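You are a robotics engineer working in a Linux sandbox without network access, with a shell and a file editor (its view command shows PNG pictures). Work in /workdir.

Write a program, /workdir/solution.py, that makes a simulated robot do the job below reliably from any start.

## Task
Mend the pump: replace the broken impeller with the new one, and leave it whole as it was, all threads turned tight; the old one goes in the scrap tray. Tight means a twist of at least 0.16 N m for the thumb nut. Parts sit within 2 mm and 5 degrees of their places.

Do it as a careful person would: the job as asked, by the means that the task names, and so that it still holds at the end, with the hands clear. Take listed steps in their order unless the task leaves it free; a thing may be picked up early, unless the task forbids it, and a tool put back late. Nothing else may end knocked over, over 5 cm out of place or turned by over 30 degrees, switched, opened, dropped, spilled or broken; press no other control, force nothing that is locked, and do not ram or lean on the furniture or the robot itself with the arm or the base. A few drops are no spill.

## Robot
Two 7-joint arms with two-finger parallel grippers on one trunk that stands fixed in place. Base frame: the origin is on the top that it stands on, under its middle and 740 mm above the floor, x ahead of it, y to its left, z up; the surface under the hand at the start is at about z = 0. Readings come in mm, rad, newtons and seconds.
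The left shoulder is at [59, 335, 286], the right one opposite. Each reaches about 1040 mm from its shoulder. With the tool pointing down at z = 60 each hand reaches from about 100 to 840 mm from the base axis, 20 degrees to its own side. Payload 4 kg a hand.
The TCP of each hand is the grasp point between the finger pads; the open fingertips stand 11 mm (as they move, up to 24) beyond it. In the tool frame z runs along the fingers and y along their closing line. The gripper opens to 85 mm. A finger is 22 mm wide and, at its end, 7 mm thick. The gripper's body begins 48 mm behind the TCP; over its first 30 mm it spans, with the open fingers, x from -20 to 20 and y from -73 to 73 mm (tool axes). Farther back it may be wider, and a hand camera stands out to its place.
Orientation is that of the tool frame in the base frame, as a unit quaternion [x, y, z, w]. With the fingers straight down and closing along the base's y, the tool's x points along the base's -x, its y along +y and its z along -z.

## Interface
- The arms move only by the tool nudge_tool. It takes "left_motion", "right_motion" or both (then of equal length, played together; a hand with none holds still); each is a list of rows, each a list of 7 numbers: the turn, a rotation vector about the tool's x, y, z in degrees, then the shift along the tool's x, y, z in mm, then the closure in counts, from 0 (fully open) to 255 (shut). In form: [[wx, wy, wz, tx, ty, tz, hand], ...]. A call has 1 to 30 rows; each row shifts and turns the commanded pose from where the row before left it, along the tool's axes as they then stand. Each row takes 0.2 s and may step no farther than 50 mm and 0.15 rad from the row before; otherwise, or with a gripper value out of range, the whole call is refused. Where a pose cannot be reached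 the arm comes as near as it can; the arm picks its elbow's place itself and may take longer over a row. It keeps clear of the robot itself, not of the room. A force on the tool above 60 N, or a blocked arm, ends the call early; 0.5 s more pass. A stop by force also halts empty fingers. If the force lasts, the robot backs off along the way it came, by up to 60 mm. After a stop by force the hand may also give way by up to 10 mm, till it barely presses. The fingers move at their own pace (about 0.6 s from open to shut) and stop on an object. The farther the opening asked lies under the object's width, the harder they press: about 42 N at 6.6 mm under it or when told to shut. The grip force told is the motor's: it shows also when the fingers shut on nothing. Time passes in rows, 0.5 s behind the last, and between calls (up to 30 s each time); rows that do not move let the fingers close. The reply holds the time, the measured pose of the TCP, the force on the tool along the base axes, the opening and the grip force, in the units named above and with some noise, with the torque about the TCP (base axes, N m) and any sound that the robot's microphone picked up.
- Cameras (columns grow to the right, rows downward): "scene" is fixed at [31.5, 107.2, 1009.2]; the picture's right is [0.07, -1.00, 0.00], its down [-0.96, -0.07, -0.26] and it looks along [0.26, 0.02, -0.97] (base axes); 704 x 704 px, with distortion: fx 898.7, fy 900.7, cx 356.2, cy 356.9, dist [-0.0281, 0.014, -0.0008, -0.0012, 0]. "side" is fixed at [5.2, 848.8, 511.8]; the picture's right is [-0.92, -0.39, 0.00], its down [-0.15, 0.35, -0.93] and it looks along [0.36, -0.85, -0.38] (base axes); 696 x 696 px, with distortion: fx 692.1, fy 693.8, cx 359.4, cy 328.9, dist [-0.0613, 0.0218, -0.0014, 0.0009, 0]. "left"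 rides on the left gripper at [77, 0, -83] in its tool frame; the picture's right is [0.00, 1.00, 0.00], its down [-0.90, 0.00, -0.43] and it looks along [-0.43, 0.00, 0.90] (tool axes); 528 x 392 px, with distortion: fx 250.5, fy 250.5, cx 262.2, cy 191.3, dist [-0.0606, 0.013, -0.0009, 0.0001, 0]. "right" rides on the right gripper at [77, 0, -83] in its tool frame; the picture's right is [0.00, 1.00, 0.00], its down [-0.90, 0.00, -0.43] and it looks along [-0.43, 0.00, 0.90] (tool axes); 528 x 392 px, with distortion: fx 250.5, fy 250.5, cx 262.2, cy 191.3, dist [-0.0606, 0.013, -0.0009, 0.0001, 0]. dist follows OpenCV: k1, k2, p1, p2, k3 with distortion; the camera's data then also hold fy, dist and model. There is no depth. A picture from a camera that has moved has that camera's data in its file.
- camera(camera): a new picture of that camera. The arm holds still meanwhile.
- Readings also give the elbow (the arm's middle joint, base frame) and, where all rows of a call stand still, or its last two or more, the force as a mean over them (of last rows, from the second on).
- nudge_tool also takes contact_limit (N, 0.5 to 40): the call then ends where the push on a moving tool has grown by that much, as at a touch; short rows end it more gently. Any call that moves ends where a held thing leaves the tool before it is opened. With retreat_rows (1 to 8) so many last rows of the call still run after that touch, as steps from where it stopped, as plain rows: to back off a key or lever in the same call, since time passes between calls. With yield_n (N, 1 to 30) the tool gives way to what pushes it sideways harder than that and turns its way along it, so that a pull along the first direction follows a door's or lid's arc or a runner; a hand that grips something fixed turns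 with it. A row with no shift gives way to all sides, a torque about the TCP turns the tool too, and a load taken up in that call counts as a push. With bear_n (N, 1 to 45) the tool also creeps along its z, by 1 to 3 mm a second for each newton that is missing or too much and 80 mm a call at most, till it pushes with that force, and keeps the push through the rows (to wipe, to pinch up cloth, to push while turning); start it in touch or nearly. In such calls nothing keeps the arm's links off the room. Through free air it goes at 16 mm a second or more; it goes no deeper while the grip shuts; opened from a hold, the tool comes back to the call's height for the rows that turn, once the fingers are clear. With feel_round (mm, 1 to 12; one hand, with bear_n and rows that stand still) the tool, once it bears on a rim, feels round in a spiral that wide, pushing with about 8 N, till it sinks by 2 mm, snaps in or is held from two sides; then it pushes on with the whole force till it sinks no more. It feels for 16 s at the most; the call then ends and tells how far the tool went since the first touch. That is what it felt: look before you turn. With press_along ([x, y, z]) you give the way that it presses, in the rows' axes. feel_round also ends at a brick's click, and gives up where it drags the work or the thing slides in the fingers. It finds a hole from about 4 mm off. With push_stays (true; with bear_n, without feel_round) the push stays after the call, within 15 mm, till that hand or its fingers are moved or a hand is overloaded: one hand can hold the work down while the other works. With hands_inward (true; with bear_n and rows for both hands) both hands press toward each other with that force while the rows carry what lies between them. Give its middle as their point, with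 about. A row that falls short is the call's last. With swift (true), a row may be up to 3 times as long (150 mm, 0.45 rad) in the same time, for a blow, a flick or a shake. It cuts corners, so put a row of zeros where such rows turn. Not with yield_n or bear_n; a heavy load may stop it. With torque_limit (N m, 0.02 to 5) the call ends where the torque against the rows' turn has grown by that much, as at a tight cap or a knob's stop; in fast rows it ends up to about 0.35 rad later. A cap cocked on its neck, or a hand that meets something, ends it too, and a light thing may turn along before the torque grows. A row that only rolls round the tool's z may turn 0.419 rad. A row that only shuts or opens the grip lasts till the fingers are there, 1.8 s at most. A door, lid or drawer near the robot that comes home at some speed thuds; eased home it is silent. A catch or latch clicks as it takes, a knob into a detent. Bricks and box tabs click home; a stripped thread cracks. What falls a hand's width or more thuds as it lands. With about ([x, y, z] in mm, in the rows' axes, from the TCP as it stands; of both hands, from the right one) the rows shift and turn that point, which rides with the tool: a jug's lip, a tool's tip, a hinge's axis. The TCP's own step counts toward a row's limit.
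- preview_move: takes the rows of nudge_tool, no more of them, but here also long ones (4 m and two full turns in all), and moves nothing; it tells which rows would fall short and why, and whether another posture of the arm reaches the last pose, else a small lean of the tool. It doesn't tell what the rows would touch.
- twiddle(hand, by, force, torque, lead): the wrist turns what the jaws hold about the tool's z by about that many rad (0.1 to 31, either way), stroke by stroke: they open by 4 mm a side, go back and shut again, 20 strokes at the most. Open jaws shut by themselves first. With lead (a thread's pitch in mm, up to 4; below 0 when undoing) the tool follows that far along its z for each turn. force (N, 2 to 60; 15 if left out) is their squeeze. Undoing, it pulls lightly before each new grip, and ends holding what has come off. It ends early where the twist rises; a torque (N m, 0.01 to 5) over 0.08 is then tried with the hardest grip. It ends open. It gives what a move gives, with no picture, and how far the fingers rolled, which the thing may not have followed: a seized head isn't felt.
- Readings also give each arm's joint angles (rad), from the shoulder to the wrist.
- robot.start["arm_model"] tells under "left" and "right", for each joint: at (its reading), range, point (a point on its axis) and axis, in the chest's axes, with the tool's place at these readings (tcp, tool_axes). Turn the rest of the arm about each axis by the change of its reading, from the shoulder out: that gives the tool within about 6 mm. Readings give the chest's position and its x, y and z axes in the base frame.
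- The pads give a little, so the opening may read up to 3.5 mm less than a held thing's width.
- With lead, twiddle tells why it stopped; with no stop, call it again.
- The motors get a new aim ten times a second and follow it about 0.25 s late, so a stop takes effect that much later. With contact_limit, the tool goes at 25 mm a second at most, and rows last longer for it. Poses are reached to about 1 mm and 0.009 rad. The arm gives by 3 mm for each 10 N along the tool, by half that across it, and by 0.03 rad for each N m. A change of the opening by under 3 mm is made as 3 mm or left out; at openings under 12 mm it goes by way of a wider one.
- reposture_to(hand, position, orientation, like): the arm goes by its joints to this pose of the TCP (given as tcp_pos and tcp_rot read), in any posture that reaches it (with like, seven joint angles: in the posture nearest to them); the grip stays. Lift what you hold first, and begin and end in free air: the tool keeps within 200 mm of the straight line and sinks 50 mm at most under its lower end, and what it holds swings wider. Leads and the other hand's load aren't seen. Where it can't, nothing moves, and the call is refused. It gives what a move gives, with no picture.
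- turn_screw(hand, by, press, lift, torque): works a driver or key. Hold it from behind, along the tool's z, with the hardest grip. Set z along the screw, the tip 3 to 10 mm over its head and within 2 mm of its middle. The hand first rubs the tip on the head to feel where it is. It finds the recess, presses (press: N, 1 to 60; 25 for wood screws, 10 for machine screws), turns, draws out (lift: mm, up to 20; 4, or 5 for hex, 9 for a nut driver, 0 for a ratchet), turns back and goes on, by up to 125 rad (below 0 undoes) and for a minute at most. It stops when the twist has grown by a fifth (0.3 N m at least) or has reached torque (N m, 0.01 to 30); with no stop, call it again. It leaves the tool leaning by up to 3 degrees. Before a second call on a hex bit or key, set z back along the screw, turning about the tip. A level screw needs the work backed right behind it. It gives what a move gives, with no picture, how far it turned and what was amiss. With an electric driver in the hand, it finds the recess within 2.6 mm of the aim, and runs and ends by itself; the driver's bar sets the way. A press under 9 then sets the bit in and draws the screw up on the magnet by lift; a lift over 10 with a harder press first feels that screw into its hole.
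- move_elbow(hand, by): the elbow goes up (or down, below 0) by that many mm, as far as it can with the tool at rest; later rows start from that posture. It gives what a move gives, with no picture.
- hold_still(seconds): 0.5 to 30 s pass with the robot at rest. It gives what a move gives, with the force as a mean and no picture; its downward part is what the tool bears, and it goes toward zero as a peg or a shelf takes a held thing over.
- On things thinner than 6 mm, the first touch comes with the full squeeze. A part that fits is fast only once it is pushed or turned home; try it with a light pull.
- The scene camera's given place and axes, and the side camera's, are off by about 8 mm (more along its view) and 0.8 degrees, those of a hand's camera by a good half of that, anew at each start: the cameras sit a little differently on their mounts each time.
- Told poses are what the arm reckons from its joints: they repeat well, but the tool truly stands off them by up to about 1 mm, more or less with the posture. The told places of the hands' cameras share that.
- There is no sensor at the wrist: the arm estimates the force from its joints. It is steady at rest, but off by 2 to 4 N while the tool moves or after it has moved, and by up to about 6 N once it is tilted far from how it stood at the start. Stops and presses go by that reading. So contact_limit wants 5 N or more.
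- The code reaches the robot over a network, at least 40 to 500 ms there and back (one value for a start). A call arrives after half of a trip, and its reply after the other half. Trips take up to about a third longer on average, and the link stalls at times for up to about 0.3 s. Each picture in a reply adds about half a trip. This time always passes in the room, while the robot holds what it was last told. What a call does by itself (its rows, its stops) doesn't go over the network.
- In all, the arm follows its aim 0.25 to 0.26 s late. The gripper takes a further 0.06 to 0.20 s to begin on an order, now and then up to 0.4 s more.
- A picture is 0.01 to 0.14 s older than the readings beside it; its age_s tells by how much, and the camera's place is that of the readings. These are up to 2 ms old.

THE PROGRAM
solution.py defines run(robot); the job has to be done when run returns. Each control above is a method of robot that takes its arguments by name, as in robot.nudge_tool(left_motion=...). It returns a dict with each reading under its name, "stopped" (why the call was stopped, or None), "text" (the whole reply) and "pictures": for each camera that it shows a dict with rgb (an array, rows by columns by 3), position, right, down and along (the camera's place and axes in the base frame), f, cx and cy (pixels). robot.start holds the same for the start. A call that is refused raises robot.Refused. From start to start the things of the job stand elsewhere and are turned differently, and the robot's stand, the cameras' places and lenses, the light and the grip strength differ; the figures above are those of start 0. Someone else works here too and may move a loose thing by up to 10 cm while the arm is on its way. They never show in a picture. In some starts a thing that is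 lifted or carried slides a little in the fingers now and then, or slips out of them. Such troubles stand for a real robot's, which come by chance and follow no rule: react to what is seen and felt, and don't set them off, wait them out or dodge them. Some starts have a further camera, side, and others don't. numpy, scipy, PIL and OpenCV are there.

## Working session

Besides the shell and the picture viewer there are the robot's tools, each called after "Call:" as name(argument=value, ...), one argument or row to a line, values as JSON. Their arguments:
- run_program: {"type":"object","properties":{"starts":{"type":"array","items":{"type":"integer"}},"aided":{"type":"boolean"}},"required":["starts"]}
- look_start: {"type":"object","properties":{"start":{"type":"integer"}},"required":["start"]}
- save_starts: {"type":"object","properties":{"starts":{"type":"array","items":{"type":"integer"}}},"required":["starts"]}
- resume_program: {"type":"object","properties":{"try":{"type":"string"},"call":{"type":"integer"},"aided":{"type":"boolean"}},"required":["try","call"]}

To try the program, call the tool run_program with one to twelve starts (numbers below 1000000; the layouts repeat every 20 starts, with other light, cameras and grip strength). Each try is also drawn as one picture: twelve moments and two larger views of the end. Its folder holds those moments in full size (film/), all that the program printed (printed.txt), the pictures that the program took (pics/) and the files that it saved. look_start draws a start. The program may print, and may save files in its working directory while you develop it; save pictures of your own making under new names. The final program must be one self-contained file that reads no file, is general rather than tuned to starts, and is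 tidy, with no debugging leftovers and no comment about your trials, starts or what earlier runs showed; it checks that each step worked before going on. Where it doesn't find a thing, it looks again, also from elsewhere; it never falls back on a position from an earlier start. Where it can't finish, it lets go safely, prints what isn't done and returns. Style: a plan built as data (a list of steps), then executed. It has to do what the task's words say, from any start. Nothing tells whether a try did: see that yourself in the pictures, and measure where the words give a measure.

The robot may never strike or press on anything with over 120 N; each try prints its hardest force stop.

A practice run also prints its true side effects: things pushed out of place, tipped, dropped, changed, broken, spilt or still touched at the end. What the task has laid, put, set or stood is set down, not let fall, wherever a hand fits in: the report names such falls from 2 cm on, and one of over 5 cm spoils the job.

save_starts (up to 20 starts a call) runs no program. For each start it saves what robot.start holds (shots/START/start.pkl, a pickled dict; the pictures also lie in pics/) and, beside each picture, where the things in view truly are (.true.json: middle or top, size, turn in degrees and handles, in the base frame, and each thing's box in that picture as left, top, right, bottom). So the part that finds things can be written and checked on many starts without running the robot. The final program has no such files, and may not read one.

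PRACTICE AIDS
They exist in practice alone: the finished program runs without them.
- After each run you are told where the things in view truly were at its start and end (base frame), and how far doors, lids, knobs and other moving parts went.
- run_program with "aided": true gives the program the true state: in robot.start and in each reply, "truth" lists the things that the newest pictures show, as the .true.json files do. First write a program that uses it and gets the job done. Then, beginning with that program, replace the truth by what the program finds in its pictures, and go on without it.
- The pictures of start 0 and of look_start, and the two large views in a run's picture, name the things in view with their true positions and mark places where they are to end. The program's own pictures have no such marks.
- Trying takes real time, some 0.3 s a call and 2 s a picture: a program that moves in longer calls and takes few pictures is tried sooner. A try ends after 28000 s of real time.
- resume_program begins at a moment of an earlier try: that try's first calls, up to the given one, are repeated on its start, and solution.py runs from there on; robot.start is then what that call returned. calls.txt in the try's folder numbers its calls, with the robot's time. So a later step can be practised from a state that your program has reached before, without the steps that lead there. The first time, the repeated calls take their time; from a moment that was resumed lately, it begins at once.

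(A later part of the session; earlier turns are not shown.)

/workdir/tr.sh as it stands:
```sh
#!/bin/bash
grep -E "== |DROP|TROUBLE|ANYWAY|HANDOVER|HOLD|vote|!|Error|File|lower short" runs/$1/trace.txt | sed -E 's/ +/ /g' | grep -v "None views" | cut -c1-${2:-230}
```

```bash
cd /workdir; cp -r src /tmp/src_051; python rep.py 051
```

```text
051_start220 grip 35.0
  #277 DROP housing at [165.9 61.5 219.3]
  #278 ** TROUBLE the fingers are empty [play < move < travel < set_down < take_off]
  #288 ANYWAY pump housing place=[166.2 60.9 20.3] s=0.04 n=31 at=[163.6 45. 6.9] tilt=46 yaw=-29 low=-20.0 TRUE [([-5.0, 100.0, 24.0], 138)]
  #298 ANYWAY pump housing place=[185. 175. 32.] s=0.16 n=89 at=[195.6 201.5 31.4] tilt=128 yaw=125 low=-23.9 TRUE [([-5.0, 100.0, 24.0], 138)]
  #307 ANYWAY pump housing place=[160. 195. 8.] s=0.16 n=88 at=[156.6 198.7 0.1] tilt=89 yaw=65 low=-70.4 TRUE [([-5.0, 100.0, 24.0], 138)]
  #316 ANYWAY pump housing place=[35. 95. 74.] s=0.25 n=125 at=[18.9 84.1 73.9] tilt=147 yaw=-138 low=14.3 TRUE [([-5.0, 100.0, 24.0], 138)]
  #324 ANYWAY pump housing place=[195. 125. 122.] s=0.07 n=42 at=[208.8 159. 137.5] tilt=128 yaw=122 low=80.2 TRUE [([-5.0, 100.0, 24.0], 138)]
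  #332 ANYWAY pump housing place=[190. 205. 8.] s=0.17 n=96 at=[199.5 217. 6.8] tilt=86 yaw=151 low=-30.6 TRUE [([-5.0, 100.0, 24.0], 138)]
  #340 ANYWAY pump housing place=[155. 165. 32.] s=0.07 n=47 at=[135.6 180.5 27.4] tilt=50 yaw=51 low=-14.8 TRUE [([-5.0, 100.0, 24.0], 138)]
  #349 ANYWAY pump housing place=[ 55. 70. 110.] s=0.69 n=143 at=[ 63.6 61.9 119.5] tilt=98 yaw=155 low=76.5 TRUE [([-5.0, 100.0, 24.0], 138)]
  #358 ** TROUBLE the fingers are empty [play < shut < gather < stand_up < recover]
  #368 ANYWAY pump housing place=[ 43.5 62.2 116.6] s=0.69 n=142 at=[ 64. 61.5 121. ] tilt=99 yaw=170 low=77.5 TRUE [([-5.0, 100.0, 24.0], 138)]
  #374 ** TROUBLE the fingers are empty [play < shut < gather < stand_up < recover]
  #384 ANYWAY pump housing place=[ 44. 61.8 117.8] s=0.67 n=138 at=[ 64. 62. 120.3] tilt=99 yaw=-98 low=76.9 TRUE [([-5.0, 100.0, 24.0], 138)]
  #390 ** TROUBLE the fingers are empty [play < shut < gather < stand_up < recover]
  #390 ** TROUBLE the housing has fallen over [best_grasp < <lambda> < reach_for < pick < take_off]
  #400 ANYWAY pump housing place=[ 43.9 62.2 117.2] s=0.66 n=135 at=[ 63.6 61.8 120.5] tilt=99 yaw=137 low=76.9 TRUE [([-5.0, 100.0, 24.0], 138)]
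  #406 ** TROUBLE the fingers are empty [play < shut < gather < stand_up < recover]
  #416 ANYWAY pump housing place=[ 43.6 62.1 117.3] s=0.66 n=135 at=[ 63.4 62. 119.8] tilt=99 yaw=144 low=76.5 TRUE [([-5.0, 100.0, 24.0], 138)]
  #425 ** TROUBLE the fingers are empty [play < shut < gather < stand_up < recover]
  #435 ANYWAY pump housing place=[ 43.4 62.3 116.7] s=0.68 n=142 at=[ 64.3 61.6 120.2] tilt=98 yaw=163 low=77.3 TRUE [([-5.0, 100.0, 24.0], 138)]
  #441 ** TROUBLE the fingers are empty [play < shut < gather < stand_up < recover]
  #441 ** TROUBLE the housing has fallen over [best_grasp < <lambda> < reach_for < pick < take_off]
  #451 ANYWAY pump housing place=[ 44.2 61.8 117.4] s=0.72 n=149 at=[ 64.2 62. 119.8] tilt=98 yaw=-98 low=77.0 TRUE [([-5.0, 100.0, 24.0], 138)]
  #457 ** TROUBLE the fingers are empty [play < shut < gather < stand_up < recover]
  #467 ANYWAY pump housing place=[ 44.1 62. 116.9] s=0.66 n=135 at=[ 64.2 61.7 120.9] tilt=99 yaw=153 low=77.6 TRUE [([-5.0, 100.0, 24.0], 138)]
  #474 ** TROUBLE the fingers are empty [play < shut < gather < stand_up < recover]
  #484 ANYWAY pump housing place=[ 44.1 61.9 117.8] s=0.66 n=137 at=[ 64.1 61.8 120.5] tilt=99 yaw=-164 low=77.3 TRUE [([-5.0, 100.0, 24.0], 138)]
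  #493 ** TROUBLE the fingers are empty [play < shut < gather < stand_up < recover]
  #493 ** TROUBLE the housing has fallen over [best_grasp < <lambda> < reach_for < pick < take_off]
  #503 ANYWAY pump housing place=[ 44. 62. 117.5] s=0.68 n=139 at=[ 63.7 61.9 120.1] tilt=99 yaw=-99 low=76.8 TRUE [([-5.0, 100.0, 24.0], 138)]
  #509 ** TROUBLE the fingers are empty [play < shut < gather < stand_up < recover]
  #519 ANYWAY pump housing place=[ 43.7 62.3 117. ] s=0.70 n=143 at=[ 63.4 61.8 121. ] tilt=100 yaw=164 low=77.0 TRUE [([-5.0, 100.0, 24.0], 138)]
  #525 ** TROUBLE the fingers are empty [play < shut < gather < stand_up < recover]
  #535 ANYWAY pump housing place=[ 43.4 62.2 117.5] s=0.68 n=139 at=[ 63.6 61.9 120. ] tilt=99 yaw=170 low=76.5 TRUE [([-5.0, 100.0, 24.0], 138)]
  #544 ** TROUBLE the fingers are empty [play < shut < gather < stand_up < recover]
051_start221 grip 31.3
  #374 DROP broken impeller at [319.2 -48.2 180.2]
  #375 ** TROUBLE the fingers are empty [play < move < travel < scrap]
  #385 ANYWAY broken impeller place=[319.6 -48.5 72.1] s=0.87 n=252 at=[320.2 -48.6 71.1] tilt=3 yaw=22 low=70.1 TRUE [([320.0, -49.0, 79.0], 0)]
  #427 DROP new impeller at [122.8 -40.1 161.9]
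  #428 ** TROUBLE the fingers are empty [play < move < travel < line_up < guide_in < put_on]
  #438 ANYWAY new impeller place=[122.2 -39.9 1.1] s=0.96 n=377 at=[131.5 -43. 0.1] tilt=0 yaw=-18 low=-0.1 TRUE [([132.0, -43.0, 8.0], 0)]
  #453 DROP new impeller at [169.2 -43.7 176. ]
  #454 ** TROUBLE the fingers are empty [play < move < travel < line_up < guide_in < put_on]
  #464 ANYWAY new impeller place=[169.4 -43.5 1.1] s=0.23 n=71 at=[149.6 -46.3 8.6] tilt=91 yaw=83 low=-14.5 TRUE [([133.0, -42.0, 8.0], 0)]
  #474 ANYWAY new impeller place=[135. -40. 8.] s=0.97 n=386 at=[132.8 -42.5 0. ] tilt=0 yaw=42 low=-0.1 TRUE [([133.0, -42.0, 8.0], 0)]
  #489 DROP new impeller at [132.4 -43.2 161.7]
  #490 ** TROUBLE the fingers are empty [play < move < travel < line_up < guide_in < put_on]
  #500 ANYWAY new impeller place=[131.7 -43. 1.1] s=0.95 n=390 at=[129.7 -38.8 0.1] tilt=1 yaw=162 low=-0.1 TRUE [([130.0, -39.0, 8.0], 0)]
  #597 DROP housing at [220.9 99.6 189.9]
  #598 ** TROUBLE the fingers are empty [play < move < travel < line_up < guide_in < put_on]
  #608 ANYWAY pump housing place=[220.9 99.5 20.3] s=0.99 n=640 at=[221.3 92.8 0.6] tilt=0 yaw=-97 low=0.5 TRUE [([219.0, 77.0, 31.0], 0)]
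  #623 DROP housing at [220.8 92.8 205.2]
  #624 ** TROUBLE the fingers are empty [play < move < travel < line_up < guide_in < put_on]
  #634 ANYWAY pump housing place=[220.2 92.7 20.3] s=0.00 n=2 at=[215. 103.9 8. ] tilt=45 yaw=30 low=-18.6 TRUE [([334.0, 192.0, 25.0], 138)]
  #644 ANYWAY pump housing place=[315. 185. 56.] s=1.00 n=423 at=[331. 208.7 54.6] tilt=138 yaw=1 low=-1.3 TRUE [([334.0, 192.0, 25.0], 138)]
  #657 put things right: slide +0.0 z=420.6 true  z=325 tilt=138
  #664 HANDOVER right back: L [ 408.4 -101.7 403.5 260.5 89.9] w=32.8 q=[-0. 0.6 -0.4 1.9 -1.6 1.3 -0.7] F=[-2. 0. -0.9] R [ 399.8 -150.6 409.9 -280.4 48.2] q=[ 0.1 -0. 0.3 1.9 -0.9 1.4 -1.4] 
  #685 ANYWAY pump housing place=[169.8 -69.3 21.5] s=0.98 n=744 at=[169.5 -69.8 0.5] tilt=0 yaw=-75 low=0.4 TRUE [([174.0, -86.0, 31.0], 0)]
051_start222 grip 30.6
  #236 DROP thumb nut 3 at [282.7 32.4 180. ]
  #237 ** TROUBLE the fingers are empty [play < move < travel < set_down < unscrew]
  #247 ANYWAY thumb nut place=[282.4 32.5 36.7] s=0.16 n=24 at=[298.8 24. 23.9] tilt=51 yaw=150 low=18.4 TRUE [([360.0, 152.0, 11.0], 0), ([229.0, 103.0, 11.0], 0), ([202.0, 86.0, 12.0], 90)]
  #257 ANYWAY thumb nut place=[205. 90. 8.] s=0.88 n=92 at=[198.2 76.8 10.9] tilt=91 yaw=-61 low=-1.0 TRUE [([360.0, 152.0, 11.0], 0), ([229.0, 103.0, 11.0], 0), ([202.0, 86.0, 12.0], 90)]
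  #265 ** TROUBLE the fingers are empty [play < shut < gather < stand_up < recover]
  #275 ANYWAY thumb nut place=[203.6 90.4 10.6] s=0.38 n=58 at=[204.8 102.4 22.9] tilt=150 yaw=-7 low=-0.8 TRUE [([360.0, 152.0, 11.0], 0), ([230.0, 103.0, 11.0], 0), ([244.0, 42.0, 11.0], 60)
  #285 ANYWAY thumb nut place=[240. 40. 8.] s=0.89 n=187 at=[252.8 40.6 6.1] tilt=61 yaw=-140 low=0.0 TRUE [([360.0, 152.0, 11.0], 0), ([230.0, 103.0, 11.0], 0), ([244.0, 42.0, 11.0], 60)]
  #312 ANYWAY thumb nut place=[269.7 167.6 13.5] s=0.91 n=184 at=[279. 157.4 5.7] tilt=62 yaw=124 low=-0.5 TRUE [([360.0, 152.0, 11.0], 0), ([230.0, 103.0, 11.0], 0), ([273.0, 164.0, 11.0], 60
  #335 ANYWAY thumb nut place=[300.7 169.3 12.5] s=0.96 n=192 at=[309.9 160.2 6. ] tilt=62 yaw=120 low=-0.1 TRUE [([360.0, 152.0, 11.0], 0), ([230.0, 103.0, 11.0], 0), ([304.0, 167.0, 11.0], 6
  #361 ANYWAY thumb nut place=[301.2 169.1 13. ] s=0.93 n=190 at=[310.8 159.4 5.8] tilt=61 yaw=120 low=-0.3 TRUE [([360.0, 152.0, 11.0], 0), ([230.0, 103.0, 11.0], 0), ([305.0, 166.0, 11.0], 6
  #378 ** TROUBLE the thumb nut 3 does not come to stand [stand_up < recover]
  #387 ANYWAY thumb nut place=[300.9 169.4 13. ] s=0.97 n=195 at=[308.5 158.4 7. ] tilt=65 yaw=126 low=0.3 TRUE [([360.0, 152.0, 11.0], 0), ([230.0, 103.0, 11.0], 0), ([301.0, 164.0, 11.0], 63
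  #396 DROP thumb nut 3 at [297.7 166.3 122.1]
  #397 ** TROUBLE the fingers are empty [play < move < travel < free_hands < stand_up < recover]
051_start223 grip 33.3
  #247 DROP clamp ring at [292.7 -76. 177.3]
  #248 ** TROUBLE the fingers are empty [play < move < travel < set_down < take_off]
  #258 ANYWAY clamp ring place=[292.4 -76.1 24.4] s=0.21 n=73 at=[281. -84.7 33.6] tilt=52 yaw=117 low=-13.1 TRUE [([272.0, -96.0, 117.0], 0)]
  #268 ANYWAY clamp ring place=[ 425. -125. 128.] s=0.09 n=53 at=[ 420.4 -126. 135.8] tilt=81 yaw=83 low=82.8 TRUE [([272.0, -96.0, 117.0], 0)]
  #277 ANYWAY clamp ring place=[ 90. -295. 44.] s=0.38 n=112 at=[ 103. -322.6 41.6] tilt=92 yaw=-94 low=-16.5 TRUE [([272.0, -96.0, 117.0], 0)]
  #285 ANYWAY clamp ring place=[ 455. -120. 62.] s=0.34 n=152 at=[ 463.2 -123.2 39.8] tilt=90 yaw=90 low=-11.9 TRUE [([272.0, -96.0, 117.0], 0)]
  #293 ANYWAY clamp ring place=[ 450. -150. 92.] s=0.24 n=101 at=[ 462.2 -160.4 69.2] tilt=89 yaw=90 low=15.8 TRUE [([272.0, -96.0, 117.0], 0)]
  #302 ANYWAY clamp ring place=[ 465. -190. 56.] s=0.22 n=99 at=[ 463.1 -190.5 33.9] tilt=90 yaw=64 low=-2.9 TRUE [([272.0, -96.0, 117.0], 0)]
  #311 ANYWAY clamp ring place=[ 270. -320. 128.] s=0.11 n=84 at=[ 273.9 -329. 126.7] tilt=135 yaw=-27 low=89.0 TRUE [([272.0, -96.0, 117.0], 0)]
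  #319 ANYWAY clamp ring place=[485. -35. 62.] s=0.36 n=167 at=[491.2 -28.3 39.1] tilt=90 yaw=-100 low=2.3 TRUE [([272.0, -96.0, 117.0], 0)]
  #319 ** TROUBLE the clamp ring is not to be seen [locate < stand_up < recover]
  #328 ANYWAY clamp ring place=[292.4 -76.1 24.4] s=0.22 n=75 at=[281. -84.6 34.7] tilt=53 yaw=117 low=-12.2 TRUE [([272.0, -96.0, 117.0], 0)]
  #338 ANYWAY clamp ring place=[ 435. -120. 116.] s=0.09 n=43 at=[ 433.2 -120.1 119.4] tilt=81 yaw=-134 low=76.6 TRUE [([272.0, -96.0, 117.0], 0)]
  #347 ANYWAY clamp ring place=[ 95. -295. 50.] s=0.42 n=126 at=[ 104.4 -321.6 45.7] tilt=92 yaw=-95 low=-12.6 TRUE [([272.0, -96.0, 117.0], 0)]
  #355 ANYWAY clamp ring place=[485. -35. 62.] s=0.35 n=176 at=[490.4 -21.8 42.7] tilt=90 yaw=90 low=-10.6 TRUE [([272.0, -96.0, 117.0], 0)]
  #361 SWING right by travel
  #365 ANYWAY clamp ring place=[ 445. -150. 98.] s=0.20 n=85 at=[ 459.8 -145.3 87.1] tilt=89 yaw=88 low=36.1 TRUE [([272.0, -96.0, 117.0], 0)]
  #375 ANYWAY clamp ring place=[ 465. -190. 62.] s=0.17 n=106 at=[ 470. -191.8 66.1] tilt=168 yaw=96 low=47.4 TRUE [([272.0, -96.0, 117.0], 0)]
  #385 ANYWAY clamp ring place=[ 465. -125. 62.] s=0.20 n=78 at=[ 471.8 -116.4 60.8] tilt=98 yaw=96 low=0.8 TRUE [([272.0, -96.0, 117.0], 0)]
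  #393 ANYWAY clamp ring place=[ 270. -320. 128.] s=0.12 n=84 at=[ 274.8 -329.7 125.9] tilt=135 yaw=-27 low=87.4 TRUE [([272.0, -96.0, 117.0], 0)]
  #393 ** TROUBLE the clamp ring is not to be seen [locate < stand_up < recover]
  #402 ANYWAY clamp ring place=[292.4 -76.1 24.4] s=0.21 n=73 at=[281. -84.7 35. ] tilt=53 yaw=117 low=-12.2 TRUE [([272.0, -96.0, 117.0], 0)]
  #412 ANYWAY clamp ring place=[ 425. -125. 128.] s=0.08 n=50 at=[ 417.2 -123.4 147. ] tilt=84 yaw=26 low=110.0 TRUE [([272.0, -96.0, 117.0], 0)]
  #421 ANYWAY clamp ring place=[ 95. -290. 56.] s=0.42 n=128 at=[ 106.7 -315.4 54.8] tilt=93 yaw=-95 low=-3.6 TRUE [([272.0, -96.0, 117.0], 0)]
  #429 ANYWAY clamp ring place=[ 455. -120. 62.] s=0.33 n=152 at=[ 462.8 -123.5 43. ] tilt=90 yaw=90 low=-10.5 TRUE [([272.0, -96.0, 117.0], 0)]
  #437 ANYWAY clamp ring place=[ 445. -150. 98.] s=0.23 n=115 at=[ 460.3 -146. 83.1] tilt=88 yaw=88 low=23.8 TRUE [([272.0, -96.0, 117.0], 0)]
  #446 ANYWAY clamp ring place=[ 270. -320. 122.] s=0.11 n=80 at=[ 274.1 -329. 123.4] tilt=135 yaw=-28 low=85.3 TRUE [([272.0, -96.0, 117.0], 0)]
  #455 ANYWAY clamp ring place=[ 465. -185. 56.] s=0.24 n=107 at=[ 463. -166.1 31.3] tilt=89 yaw=21 low=-5.4 TRUE [([272.0, -96.0, 117.0], 0)]
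  #463 ANYWAY clamp ring place=[ 300. -325. 26.] s=0.16 n=105 at=[ 294. -332.5 23.1] tilt=85 yaw=97 low=-13.4 TRUE [([272.0, -96.0, 117.0], 0)]
  #463 ** TROUBLE the clamp ring is not to be seen [locate < stand_up < recover]
  #463 ** TROUBLE the hand cannot get at the clamp ring [take_off]
  #472 ANYWAY clamp ring place=[292.4 -76.1 24.4] s=0.20 n=79 at=[281.4 -84.6 32.3] tilt=51 yaw=123 low=-12.2 TRUE [([272.0, -96.0, 117.0], 0)]
  #482 ANYWAY clamp ring place=[ 425. -125. 128.] s=0.10 n=61 at=[ 418.9 -122. 130.2] tilt=77 yaw=-19 low=93.1 TRUE [([272.0, -96.0, 117.0], 0)]
  #491 ANYWAY clamp ring place=[ 90. -295. 44.] s=0.41 n=119 at=[ 102.8 -323.7 38.8] tilt=91 yaw=-94 low=-18.2 TRUE [([272.0, -96.0, 117.0], 0)]
  #499 ANYWAY clamp ring place=[ 455. -120. 62.] s=0.34 n=153 at=[ 463. -123.6 42.4] tilt=90 yaw=89 low=-11.4 TRUE [([272.0, -96.0, 117.0], 0)]
  #505 SWING right by travel
  #509 ANYWAY clamp ring place=[ 445. -150. 98.] s=0.19 n=80 at=[ 457.5 -147.4 92. ] tilt=85 yaw=-72 low=46.7 TRUE [([272.0, -96.0, 117.0], 0)]
  #518 ANYWAY clamp ring place=[ 465. -190. 56.] s=0.20 n=92 at=[ 463.1 -175.2 32.5] tilt=89 yaw=73 low=-4.6 TRUE [([272.0, -96.0, 117.0], 0)]
  #527 ANYWAY clamp ring place=[ 270. -325. 116.] s=0.11 n=84 at=[ 276.8 -339.8 110.6] tilt=46 yaw=-154 low=68.4 TRUE [([272.0, -96.0, 117.0], 0)]
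  #535 ANYWAY clamp ring place=[485. -35. 62.] s=0.34 n=162 at=[491.3 -28. 39. ] tilt=90 yaw=-115 low=2.2 TRUE [([272.0, -96.0, 117.0], 0)]
  #535 ** TROUBLE the clamp ring is not to be seen [locate < stand_up < recover]
  #544 ANYWAY clamp ring place=[292.4 -76.1 24.4] s=0.20 n=68 at=[281.1 -85.4 34.2] tilt=53 yaw=118 low=-13.2 TRUE [([272.0, -96.0, 117.0], 0)]
  #554 ANYWAY clamp ring place=[ 425. -125. 128.] s=0.14 n=101 at=[ 417. -121.4 122.5] tilt=69 yaw=-25 low=83.9 TRUE [([272.0, -96.0, 117.0], 0)]
  #563 ANYWAY clamp ring place=[ 90. -290. 50.] s=0.41 n=122 at=[ 103.7 -324.1 42.9] tilt=92 yaw=-96 low=-15.1 TRUE [([272.0, -96.0, 117.0], 0)]
  #571 ANYWAY clamp ring place=[ 455. -120. 62.] s=0.35 n=156 at=[ 462.9 -123.5 41.8] tilt=90 yaw=90 low=-11.0 TRUE [([272.0, -96.0, 117.0], 0)]
  #577 SWING right by travel
  #581 ANYWAY clamp ring place=[ 445. -150. 98.] s=0.23 n=115 at=[ 460.3 -148.5 81.6] tilt=88 yaw=88 low=23.0 TRUE [([272.0, -96.0, 117.0], 0)]
  #590 ANYWAY clamp ring place=[ 270. -325. 122.] s=0.13 n=74 at=[ 260.9 -321. 119.8] tilt=81 yaw=171 low=61.3 TRUE [([272.0, -96.0, 117.0], 0)]
  #599 ANYWAY clamp ring place=[ 465. -190. 56.] s=0.23 n=103 at=[ 462.9 -170.5 33.5] tilt=89 yaw=17 low=-3.3 TRUE [([272.0, -96.0, 117.0], 0)]
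  #607 ANYWAY clamp ring place=[ 300. -325. 26.] s=0.16 n=91 at=[ 312.8 -328.1 18.2] tilt=92 yaw=-19 low=-41.9 TRUE [([272.0, -96.0, 117.0], 0)]
  #607 ** TROUBLE the clamp ring is not to be seen [locate < stand_up < recover]
< truncated lines 129-545 >
...6 n=118 at=[185.4 67.9 24.7] tilt=19 yaw=24 low=17.2 TRUE [([190.0, 68.0, 32.0], 180)]
  #631 SWING right by travel
  #637 ANYWAY broken impeller place=[190. -55. 32.] s=0.32 n=56 at=[173.4 -54.5 14.3] tilt=89 yaw=31 low=-8.6 TRUE [([190.0, 68.0, 32.0], 180)]
  #645 ANYWAY broken impeller place=[300. 35. 44.] s=0.22 n=46 at=[281. 31.6 37. ] tilt=88 yaw=24 low=14.1 TRUE [([190.0, 68.0, 32.0], 180)]
  #654 ANYWAY broken impeller place=[280. -60. 38.] s=0.27 n=52 at=[288.2 -80.5 2.9] tilt=84 yaw=83 low=-19.9 TRUE [([190.0, 68.0, 32.0], 180)]
  #654 ** TROUBLE the broken impeller is not to be seen [locate < stand_up < recover]
  #654 ** TROUBLE the hand cannot get at the broken impeller [scrap]
  #663 ANYWAY broken impeller place=[207. 95.9 1.1] s=0.29 n=71 at=[203.7 87.5 -7.5] tilt=72 yaw=-45 low=-29.3 TRUE [([190.0, 68.0, 32.0], 180)]
  #673 ANYWAY broken impeller place=[200. 70. 38.] s=0.52 n=158 at=[190.2 67.9 39.6] tilt=178 yaw=-175 low=23.7 TRUE [([190.0, 68.0, 32.0], 180)]
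  #681 ANYWAY broken impeller place=[230. 75. 26.] s=0.28 n=46 at=[219.3 88.2 19.9] tilt=96 yaw=99 low=-3.1 TRUE [([190.0, 68.0, 32.0], 180)]
  #690 ANYWAY broken impeller place=[290. 65. 32.] s=0.34 n=57 at=[297.1 85.3 7.6] tilt=90 yaw=154 low=-15.3 TRUE [([190.0, 68.0, 32.0], 180)]
  #699 ANYWAY broken impeller place=[170. 65. 8.] s=0.43 n=144 at=[189.7 67.8 37.7] tilt=180 yaw=-177 low=21.9 TRUE [([190.0, 68.0, 32.0], 180)]
  #703 SWING right by travel
  #709 ANYWAY broken impeller place=[195. -50. 50.] s=0.22 n=60 at=[200.3 -51.1 42.5] tilt=13 yaw=2 low=37.3 TRUE [([190.0, 68.0, 32.0], 180)]
  #717 ANYWAY broken impeller place=[300. 35. 50.] s=0.22 n=45 at=[281.3 32. 39.2] tilt=87 yaw=52 low=16.3 TRUE [([190.0, 68.0, 32.0], 180)]
  #726 ANYWAY broken impeller place=[285. -60. 38.] s=0.25 n=49 at=[288.6 -80.3 4.4] tilt=85 yaw=85 low=-18.4 TRUE [([190.0, 68.0, 32.0], 180)]
  #726 ** TROUBLE the broken impeller is not to be seen [locate < stand_up < recover]
  #735 ANYWAY broken impeller place=[207. 95.9 1.1] s=0.30 n=76 at=[201.6 87.1 -8.3] tilt=71 yaw=-46 low=-30.0 TRUE [([190.0, 68.0, 32.0], 180)]
  #745 ANYWAY broken impeller place=[200. 70. 38.] s=0.52 n=157 at=[190.3 67.8 39. ] tilt=178 yaw=87 low=23.1 TRUE [([190.0, 68.0, 32.0], 180)]
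  #753 ANYWAY broken impeller place=[230. 75. 32.] s=0.25 n=59 at=[216.9 64.9 45.1] tilt=138 yaw=-21 low=28.1 TRUE [([190.0, 68.0, 32.0], 180)]
  #762 ANYWAY broken impeller place=[290. 65. 26.] s=0.34 n=60 at=[298.8 84.8 12.4] tilt=91 yaw=150 low=-10.5 TRUE [([190.0, 68.0, 32.0], 180)]
  #771 ANYWAY broken impeller place=[195. -55. 38.] s=0.28 n=66 at=[197.8 -69. 39.2] tilt=117 yaw=-89 low=17.9 TRUE [([190.0, 68.0, 32.0], 180)]
  #775 SWING right by travel
  #781 ANYWAY broken impeller place=[170. 70. 8.] s=0.35 n=118 at=[185.4 67.5 24.1] tilt=18 yaw=-2 low=16.8 TRUE [([190.0, 68.0, 32.0], 180)]
  #789 ANYWAY broken impeller place=[300. 35. 44.] s=0.22 n=44 at=[317.5 19.7 18.2] tilt=83 yaw=-173 low=-4.5 TRUE [([190.0, 68.0, 32.0], 180)]
  #798 ANYWAY broken impeller place=[285. -60. 38.] s=0.31 n=54 at=[287.5 -81.1 3.9] tilt=87 yaw=93 low=-19.0 TRUE [([190.0, 68.0, 32.0], 180)]
  #798 ** TROUBLE the broken impeller is not to be seen [locate < stand_up < recover]
  #807 ANYWAY broken impeller place=[207. 95.9 1.1] s=0.26 n=66 at=[202.3 90.1 14.1] tilt=88 yaw=-107 low=-8.8 TRUE [([190.0, 68.0, 32.0], 180)]
  #817 ANYWAY broken impeller place=[200. 70. 32.] s=0.50 n=165 at=[190.4 67.8 39. ] tilt=178 yaw=30 low=23.0 TRUE [([190.0, 68.0, 32.0], 180)]
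  #825 ANYWAY broken impeller place=[230. 75. 32.] s=0.27 n=45 at=[220.7 87.4 22.5] tilt=96 yaw=88 low=-0.5 TRUE [([190.0, 68.0, 32.0], 180)]
  #834 ANYWAY broken impeller place=[290. 65. 32.] s=0.30 n=61 at=[298.2 81.1 37.8] tilt=105 yaw=88 low=15.1 TRUE [([190.0, 68.0, 32.0], 180)]
  #843 ANYWAY broken impeller place=[195. -55. 38.] s=0.22 n=57 at=[192. -55.9 24. ] tilt=167 yaw=175 low=6.9 TRUE [([190.0, 68.0, 32.0], 180)]
  #847 SWING right by travel
  #853 ANYWAY broken impeller place=[170. 65. 8.] s=0.37 n=121 at=[185.3 68.2 23.8] tilt=20 yaw=-49 low=16.1 TRUE [([190.0, 68.0, 32.0], 180)]
  #861 ANYWAY broken impeller place=[300. 35. 38.] s=0.18 n=34 at=[312.6 30.8 22.1] tilt=99 yaw=1 low=-0.8 TRUE [([190.0, 68.0, 32.0], 180)]
  #870 ANYWAY broken impeller place=[285. -60. 38.] s=0.28 n=54 at=[288.4 -80.3 3.9] tilt=84 yaw=96 low=-18.9 TRUE [([190.0, 68.0, 32.0], 180)]
  #870 ** TROUBLE the broken impeller is not to be seen [locate < stand_up < recover]
  #870 ** TROUBLE the hand cannot get at the broken impeller [scrap]
  #879 ANYWAY broken impeller place=[207. 95.9 1.1] s=0.25 n=64 at=[202.6 90.2 13.2] tilt=88 yaw=-38 low=-9.6 TRUE [([190.0, 68.0, 32.0], 180)]
  #889 ANYWAY broken impeller place=[200. 70. 38.] s=0.51 n=152 at=[190.1 67.5 39.1] tilt=178 yaw=-147 low=23.1 TRUE [([190.0, 68.0, 32.0], 180)]
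  #897 ANYWAY broken impeller place=[230. 75. 26.] s=0.33 n=53 at=[220.1 88.8 13.4] tilt=92 yaw=72 low=-9.6 TRUE [([190.0, 68.0, 32.0], 180)]
  #906 ANYWAY broken impeller place=[290. 65. 32.] s=0.30 n=52 at=[296. 84.5 22. ] tilt=101 yaw=100 low=-0.9 TRUE [([190.0, 68.0, 32.0], 180)]
  #915 ANYWAY broken impeller place=[170. 65. 8.] s=0.40 n=134 at=[189. 67.8 36. ] tilt=178 yaw=-178 low=20.0 TRUE [([190.0, 68.0, 32.0], 180)]
  #919 SWING right by travel
  #925 ANYWAY broken impeller place=[190. -55. 32.] s=0.28 n=54 at=[173.6 -54.9 14. ] tilt=89 yaw=41 low=-8.9 TRUE [([190.0, 68.0, 32.0], 180)]
  #933 ANYWAY broken impeller place=[300. 35. 38.] s=0.19 n=48 at=[304.3 27.5 36.5] tilt=129 yaw=13 low=17.4 TRUE [([190.0, 68.0, 32.0], 180)]
  #942 ANYWAY broken impeller place=[285. -60. 38.] s=0.26 n=51 at=[288. -80.3 5.7] tilt=86 yaw=95 low=-17.1 TRUE [([190.0, 68.0, 32.0], 180)]
  #942 ** TROUBLE the broken impeller is not to be seen [locate < stand_up < recover]
  #951 ANYWAY broken impeller place=[207. 95.9 1.1] s=0.25 n=64 at=[202.3 89.9 13.3] tilt=88 yaw=-38 low=-9.5 TRUE [([190.0, 68.0, 32.0], 180)]
  #961 ANYWAY broken impeller place=[200. 70. 32.] s=0.49 n=160 at=[190.3 67.9 39.2] tilt=179 yaw=118 low=23.3 TRUE [([190.0, 68.0, 32.0], 180)]
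  #969 ANYWAY broken impeller place=[230. 75. 20.] s=0.28 n=46 at=[218.8 88.3 17.2] tilt=94 yaw=92 low=-5.8 TRUE [([190.0, 68.0, 32.0], 180)]
  #978 ANYWAY broken impeller place=[290. 65. 26.] s=0.34 n=65 at=[296.2 85.4 5.1] tilt=89 yaw=-110 low=-17.8 TRUE [([190.0, 68.0, 32.0], 180)]
  #987 ANYWAY broken impeller place=[170. 65. 8.] s=0.36 n=120 at=[185.1 67.8 24.1] tilt=20 yaw=23 low=16.5 TRUE [([190.0, 68.0, 32.0], 180)]
  #991 SWING right by travel
  #997 ANYWAY broken impeller place=[190. -55. 32.] s=0.31 n=54 at=[173.7 -54.5 14.1] tilt=89 yaw=27 low=-8.8 TRUE [([190.0, 68.0, 32.0], 180)]
  #1005 ANYWAY broken impeller place=[295. 35. 62.] s=0.20 n=49 at=[292.8 42.4 60.3] tilt=90 yaw=-107 low=37.4 TRUE [([190.0, 68.0, 32.0], 180)]
  #1014 ANYWAY broken impeller place=[285. -60. 38.] s=0.24 n=56 at=[298.6 -57. 40.5] tilt=125 yaw=34 low=20.4 TRUE [([190.0, 68.0, 32.0], 180)]
  #1014 ** TROUBLE the broken impeller is not to be seen [locate < stand_up < recover]
  #1023 ANYWAY broken impeller place=[207. 95.9 1.1] s=0.26 n=61 at=[207.2 85.5 -11.2] tilt=68 yaw=-49 low=-32.5 TRUE [([190.0, 68.0, 32.0], 180)]
  #1033 ANYWAY broken impeller place=[200. 70. 32.] s=0.50 n=164 at=[190.3 67.7 38.9] tilt=179 yaw=-179 low=23.0 TRUE [([190.0, 68.0, 32.0], 180)]
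  #1041 ANYWAY broken impeller place=[230. 75. 32.] s=0.32 n=48 at=[220.2 88.6 14.3] tilt=92 yaw=107 low=-8.7 TRUE [([190.0, 68.0, 32.0], 180)]
  #1050 ANYWAY broken impeller place=[290. 65. 32.] s=0.18 n=46 at=[284.2 69.2 32.2] tilt=45 yaw=90 low=16.0 TRUE [([190.0, 68.0, 32.0], 180)]
  #1059 ANYWAY broken impeller place=[170. 65. 8.] s=0.41 n=138 at=[189.4 68. 37.1] tilt=180 yaw=-178 low=21.4 TRUE [([190.0, 68.0, 32.0], 180)]
  #1063 SWING right by travel
  #1069 ANYWAY broken impeller place=[190. -55. 32.] s=0.31 n=54 at=[173.7 -54.8 14.8] tilt=89 yaw=37 low=-8.1 TRUE [([190.0, 68.0, 32.0], 180)]
  #1077 ANYWAY broken impeller place=[300. 35. 50.] s=0.20 n=41 at=[281.7 31.6 39.6] tilt=88 yaw=68 low=16.7 TRUE [([190.0, 68.0, 32.0], 180)]
  #1086 ANYWAY broken impeller place=[285. -60. 38.] s=0.22 n=53 at=[298.4 -56.7 41.5] tilt=125 yaw=33 low=21.5 TRUE [([190.0, 68.0, 32.0], 180)]
  #1086 ** TROUBLE the broken impeller is not to be seen [locate < stand_up < recover]
  #1086 ** TROUBLE the hand cannot get at the broken impeller [scrap]
  #1095 ANYWAY broken impeller place=[207. 95.9 1.1] s=0.26 n=67 at=[202.6 90. 14.1] tilt=88 yaw=-114 low=-8.8 TRUE [([190.0, 68.0, 32.0], 180)]
  #1105 ANYWAY broken impeller place=[200. 70. 32.] s=0.51 n=166 at=[190.2 67.7 39.2] tilt=179 yaw=180 low=23.4 TRUE [([190.0, 68.0, 32.0], 180)]
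  #1113 ANYWAY broken impeller place=[230. 75. 32.] s=0.30 n=44 at=[220.9 88.5 14.6] tilt=92 yaw=96 low=-8.4 TRUE [([190.0, 68.0, 32.0], 180)]
  #1122 ANYWAY broken impeller place=[290. 65. 32.] s=0.18 n=48 at=[298.1 63.7 18.8] tilt=6 yaw=1 low=16.6 TRUE [([190.0, 68.0, 32.0], 180)]
  #1131 ANYWAY broken impeller place=[195. -55. 38.] s=0.25 n=54 at=[190.4 -74.6 32.8] tilt=100 yaw=-85 low=9.8 TRUE [([190.0, 68.0, 32.0], 180)]
  #1135 SWING right by travel
  #1141 ANYWAY broken impeller place=[170. 70. 8.] s=0.36 n=121 at=[185.4 67.5 24.5] tilt=20 yaw=24 low=16.6 TRUE [([190.0, 68.0, 32.0], 180)]
  #1149 ANYWAY broken impeller place=[300. 35. 38.] s=0.22 n=47 at=[281.1 31.7 36.7] tilt=87 yaw=24 low=13.9 TRUE [([190.0, 68.0, 32.0], 180)]
  #1158 ANYWAY broken impeller place=[285. -55. 44.] s=0.24 n=64 at=[283.7 -54.1 50.9] tilt=31 yaw=-117 low=39.0 TRUE [([190.0, 68.0, 32.0], 180)]
  #1158 ** TROUBLE the broken impeller is not to be seen [locate < stand_up < recover]
  #1167 ANYWAY broken impeller place=[207. 95.9 1.1] s=0.25 n=65 at=[203. 90.2 14.8] tilt=89 yaw=-90 low=-8.1 TRUE [([190.0, 68.0, 32.0], 180)]
  #1177 ANYWAY broken impeller place=[200. 70. 38.] s=0.52 n=157 at=[190.2 68. 39.6] tilt=179 yaw=156 low=23.7 TRUE [([190.0, 68.0, 32.0], 180)]
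  #1185 ANYWAY broken impeller place=[230. 75. 26.] s=0.30 n=44 at=[222.4 87.9 19.8] tilt=95 yaw=90 low=-3.2 TRUE [([190.0, 68.0, 32.0], 180)]
  #1194 ANYWAY broken impeller place=[290. 65. 26.] s=0.31 n=61 at=[296.4 85.5 5.6] tilt=89 yaw=-160 low=-17.3 TRUE [([190.0, 68.0, 32.0], 180)]
  #1203 ANYWAY broken impeller place=[170. 65. 8.] s=0.36 n=119 at=[185.2 68.2 24.1] tilt=19 yaw=-47 low=16.6 TRUE [([190.0, 68.0, 32.0], 180)]
  #1207 SWING right by travel
  #1213 ANYWAY broken impeller place=[190. -55. 32.] s=0.31 n=54 at=[173.6 -54.5 14.9] tilt=89 yaw=-1 low=-8.0 TRUE [([190.0, 68.0, 32.0], 180)]
  #1221 ANYWAY broken impeller place=[300. 35. 50.] s=0.19 n=39 at=[285.5 26.2 35.3] tilt=87 yaw=19 low=12.4 TRUE [([190.0, 68.0, 32.0], 180)]
  #1230 ANYWAY broken impeller place=[285. -60. 38.] s=0.22 n=53 at=[299.2 -56.2 41.3] tilt=124 yaw=-2 low=21.0 TRUE [([190.0, 68.0, 32.0], 180)]
  #1230 ** TROUBLE the broken impeller is not to be seen [locate < stand_up < recover]
  #1239 ANYWAY broken impeller place=[207. 95.9 1.1] s=0.24 n=63 at=[202.5 90.2 15.4] tilt=90 yaw=-11 low=-7.5 TRUE [([190.0, 68.0, 32.0], 180)]
  #1249 ANYWAY broken impeller place=[200. 70. 38.] s=0.52 n=156 at=[190.3 67.7 38.6] tilt=177 yaw=59 low=22.5 TRUE [([190.0, 68.0, 32.0], 180)]
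  #1257 ANYWAY broken impeller place=[230. 75. 26.] s=0.32 n=47 at=[220.5 88.4 15.1] tilt=93 yaw=96 low=-7.9 TRUE [([190.0, 68.0, 32.0], 180)]
  #1266 ANYWAY broken impeller place=[290. 65. 32.] s=0.32 n=55 at=[297.3 85. 9.2] tilt=90 yaw=25 low=-13.8 TRUE [([190.0, 68.0, 32.0], 180)]
  #1275 ANYWAY broken impeller place=[170. 65. 8.] s=0.37 n=120 at=[185.2 68.3 24.5] tilt=20 yaw=-51 low=16.7 TRUE [([190.0, 68.0, 32.0], 180)]
  #1279 SWING right by travel
  #1285 ANYWAY broken impeller place=[195. -50. 50.] s=0.23 n=62 at=[200.2 -50.8 42.4] tilt=12 yaw=-0 low=37.5 TRUE [([190.0, 68.0, 32.0], 180)]
  #1293 ANYWAY broken impeller place=[300. 35. 44.] s=0.21 n=46 at=[320.1 26.2 34. ] tilt=83 yaw=177 low=11.2 TRUE [([190.0, 68.0, 32.0], 180)]
  #1302 ANYWAY broken impeller place=[285. -60. 38.] s=0.24 n=47 at=[288.4 -80.2 4.6] tilt=84 yaw=96 low=-18.2 TRUE [([190.0, 68.0, 32.0], 180)]
  #1302 ** TROUBLE the broken impeller is not to be seen [locate < stand_up < recover]
051_start230 grip 34.7
  #336 DROP lock cap at [150.8 -60.4 177.9]
  #337 ** TROUBLE the fingers are empty [play < move < travel < set_down < take_off]
  #347 ANYWAY lock cap place=[150.3 -60.2 7.7] s=0.95 n=158 at=[153.4 -74.4 13. ] tilt=179 yaw=-149 low=0.7 TRUE [([153.0, -75.0, 7.0], 180)]
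  #357 put things right: slide +0.0 z=391.4 true  z=378 tilt=180
  #365 HANDOVER right back: L [ 408.3 -101.4 410.1 259.2 89.9] w=15.6 q=[-0. 0.6 -0.5 1.9 -1.5 1.2 -0.7] F=[-1.2 0.8 0.1] R [ 399.3 -149.8 409.8 -100.2 -90.6] q=[-0.2 0.4 0.3 2.3 -1.4 1.8 2.6]
  #386 ANYWAY lock cap place=[149.9 -60.8 8.7] s=1.00 n=112 at=[151. -59.1 0.6] tilt=3 yaw=-91 low=0.2 TRUE [([151.0, -60.0, 7.0], 0)]
  #419 DROP broken impeller at [277.2 -28.1 179.4]
  #420 ** TROUBLE the fingers are empty [play < move < travel < scrap]
  #430 ANYWAY broken impeller place=[277.5 -28.3 23.1] s=0.24 n=61 at=[281.9 -50.5 23.7] tilt=147 yaw=177 low=6.1 TRUE [([282.0, -61.0, 79.0], 0)]
  #440 ANYWAY broken impeller place=[230. -10. 44.] s=0.22 n=62 at=[232.8 -17.2 46.5] tilt=35 yaw=-32 low=33.4 TRUE [([282.0, -61.0, 79.0], 0)]
  #449 ANYWAY broken impeller place=[280. -60. 68.] s=0.88 n=259 at=[282.9 -61. 71.7] tilt=0 yaw=-0 low=71.7 TRUE [([282.0, -61.0, 79.0], 0)]
  #467 put the broken impeller in the scrap tray: slide +3.9 z=64.9 true  z=64 tilt=1
  #511 DROP new impeller at [ 400.3 -189.9 102.8]
  #512 ** TROUBLE the fingers are empty [play < move < travel < line_up < guide_in < put_on]
  #522 ANYWAY new impeller place=[ 399.8 -189.6 1.1] s=0.98 n=429 at=[ 399.4 -189.8 0.9] tilt=0 yaw=28 low=0.8 TRUE [([399.0, -190.0, 8.0], 0)]
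  #593 DROP coin trap at [150.5 110.5 75.5]
  #594 ** TROUBLE the fingers are empty [play < move < travel < line_up < guide_in < put_on]
  #604 ANYWAY coin trap place=[149.8 110.6 19.4] s=0.95 n=492 at=[148.6 106.9 -0.2] tilt=1 yaw=1 low=-0.5 TRUE [([148.0, 106.0, 20.0], 0)]
051_start231 grip 35.0
  #538 DROP coin trap at [258.1 20.8 192.9]
  #539 ** TROUBLE the fingers are empty [play < move < travel < set_down < take_off]
  #549 ANYWAY coin trap place=[257.8 21.1 19.4] s=0.08 n=42 at=[250. 28.7 3.5] tilt=37 yaw=-92 low=-14.0 TRUE [([329.0, -39.0, 22.0], 174)]
  #559 ANYWAY coin trap place=[335. -50. 8.] s=0.92 n=342 at=[328.4 -40.1 41.1] tilt=174 yaw=178 low=-0.3 TRUE [([329.0, -39.0, 22.0], 174)]
  #572 put things right: slide +0.0 z=413.0 true  z=372 tilt=175
  #582 HANDOVER right back: L [ 406. -111. 410.4 264.7 89.9] w=58.1 q=[ 0.2 0.5 -0.2 2. -1.7 1.3 -0.6] F=[ 2.1 -0.6 -2.9] R [ 400.8 -149.8 409.7 -99.9 -89.1] q=[-0.1 0.4 0.3 2.2 -1.4 1.8 2.6] 
  #603 ANYWAY coin trap place=[230.2 90.9 20.3] s=0.96 n=517 at=[228.6 90.5 -0.2] tilt=0 yaw=2 low=-0.3 TRUE [([230.0, 90.0, 20.0], 0)]
```

```bash
cd /workdir; cat > sh.sh <<'E'
#!/bin/bash
# sh.sh RUN from-call n-lines [width]
awk -v a=$2 '{n=substr($2,2)+0; if(n>=a) print}' runs/$1/trace.txt | sed -E 's/ +/ /g' | grep -v -E "None views|settle off|sight_pump|lift fit" | cut -d' ' -f3- | cut -c1-${4:-190} | head -$3
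E
chmod +x sh.sh; for r in 224 225 226 227; do echo $r; grep -E "DROP|TROUBLE" runs/051_start$r/trace.txt | sed -E 's/ +/ /g' | cut -d' ' -f3- | cut -c1-120 | uniq -f1 | head -22; done
```

```text
224
#251 ** TROUBLE the fingers are empty [play < move < travel < set_down < take_off]
#282 DROP clamp ring at [281.2 8.3 166.7]
#283 ** TROUBLE the fingers are empty [play < move < travel < free_hands < stand_up < recover]
#358 ** TROUBLE the clamp ring is not to be seen [locate < stand_up < recover]
#472 ** TROUBLE the clamp ring does not stay put [reach_for < pick < take_off]
#546 ** TROUBLE the clamp ring is not to be seen [locate < stand_up < recover]
#719 ** TROUBLE the clamp ring is not to be seen [seek < new < sight < reach_for < pick < take_off]
#748 DROP clamp ring at [389.4 -47.2 133.7]
#749 ** TROUBLE the fingers are empty [play < move < travel < free_hands < stand_up < recover]
#798 ** TROUBLE the fingers are empty [play < move < lift < pick < take_off]
#879 DROP lock cap at [ 352.9 -112. 176.6]
#880 ** TROUBLE the fingers are empty [play < move < travel < set_down < take_off]
#982 DROP lock cap at [ 290.3 -168.8 162.1]
#983 ** TROUBLE the fingers are empty [play < move < travel < line_up < guide_in < put_on]
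#1034 DROP coin trap at [119.7 41.8 192. ]
#1035 ** TROUBLE the fingers are empty [play < move < travel < line_up < guide_in < put_on]
#1212 ** TROUBLE the clamp ring does not go in [guide_in < put_on]
#1242 DROP clamp ring at [ 221.4 -104.5 178.4]
#1243 ** TROUBLE the fingers are empty [play < move < travel < line_up < guide_in < put_on]
225
#352 DROP broken impeller at [242. 146.3 168.2]
#353 ** TROUBLE the fingers are empty [play < move < travel < scrap]
#376 ** TROUBLE the fingers have not got the broken impeller [take_hold < new < pick < scrap]
#498 DROP housing at [338.5 -10.9 220.9]
#499 ** TROUBLE the fingers are empty [play < move < travel < line_up < guide_in < put_on]
#554 ** TROUBLE the hand cannot get at the housing [gather < stand_up < recover]
#572 ** TROUBLE the housing has fallen over [best_grasp < <lambda> < reach_for < pick < fetch < put_on]
#581 ** TROUBLE the hand cannot get at the housing [gather < stand_up < recover]
#599 ** TROUBLE the housing has fallen over [best_grasp < <lambda> < reach_for < pick < fetch < put_on]
#608 ** TROUBLE the hand cannot get at the housing [gather < stand_up < recover]
#626 ** TROUBLE the housing has fallen over [best_grasp < <lambda> < reach_for < pick < fetch < put_on]
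#635 ** TROUBLE the hand cannot get at the housing [gather < stand_up < recover]
226
#83 DROP thumb nut 1 at [299.2 -41.2 137.2]
#84 ** TROUBLE the fingers are empty [play < move < travel < set_down < unscrew]
#279 DROP clamp ring at [265.6 -51.5 176.4]
#280 ** TROUBLE the fingers are empty [play < move < travel < set_down < take_off]
#299 ** TROUBLE the fingers have not got the clamp ring [take_hold < new < gather < stand_up < recover]
#317 ** TROUBLE the fingers are empty [play < shut < gather < stand_up < recover]
#452 DROP coin trap at [175.5 61. 193.7]
#453 ** TROUBLE the fingers are empty [play < move < travel < set_down < take_off]
#683 DROP clamp ring at [326.2 -71.2 178. ]
#684 ** TROUBLE the fingers are empty [play < move < travel < line_up < guide_in < put_on]
#707 DROP clamp ring at [233.2 -28.8 179.7]
#708 ** TROUBLE the fingers are empty [play < move < travel < line_up < guide_in < put_on]
#871 DROP thumb nut 2 at [120.4 120.3 76.9]
#872 ** TROUBLE the fingers are empty [play < move < travel < line_up < guide_in < screw_on]
#970 ** TROUBLE the thumb nut 1 is not to be seen [seek < new < sight < reach_for < pick < fetch < screw_on]
#1082 ** TROUBLE the thumb nut 1 does not come to stand [stand_up < recover]
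#1279 ** TROUBLE the thumb nut 1 has fallen over [best_grasp < <lambda> < reach_for < pick < fetch < screw_on]
#1380 ** TROUBLE the thumb nut 1 does not come to stand [stand_up < recover]
#1586 ** TROUBLE the thumb nut 1 has fallen over [best_grasp < <lambda> < reach_for < pick < fetch < screw_on]
#1689 ** TROUBLE the thumb nut 1 does not come to stand [stand_up < recover]
#1894 ** TROUBLE the thumb nut 1 has fallen over [best_grasp < <lambda> < reach_for < pick < fetch < screw_on]
#1995 ** TROUBLE the thumb nut 1 does not come to stand [stand_up < recover]
227
#251 DROP clamp ring at [153.3 55.3 176.6]
#252 ** TROUBLE the fingers are empty [play < move < travel < set_down < take_off]
#322 ** TROUBLE the clamp ring is not to be seen [locate < stand_up < recover]
#410 ** TROUBLE the hand cannot get at the clamp ring [gather < stand_up < recover]
#410 ** TROUBLE the clamp ring has fallen over [best_grasp < <lambda> < reach_for < pick < take_off]
#419 ** TROUBLE the hand cannot get at the clamp ring [gather < stand_up < recover]
#437 ** TROUBLE the clamp ring has fallen over [best_grasp < <lambda> < reach_for < pick < take_off]
#446 ** TROUBLE the hand cannot get at the clamp ring [gather < stand_up < recover]
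#464 ** TROUBLE the clamp ring has fallen over [best_grasp < <lambda> < reach_for < pick < take_off]
#473 ** TROUBLE the hand cannot get at the clamp ring [gather < stand_up < recover]
```

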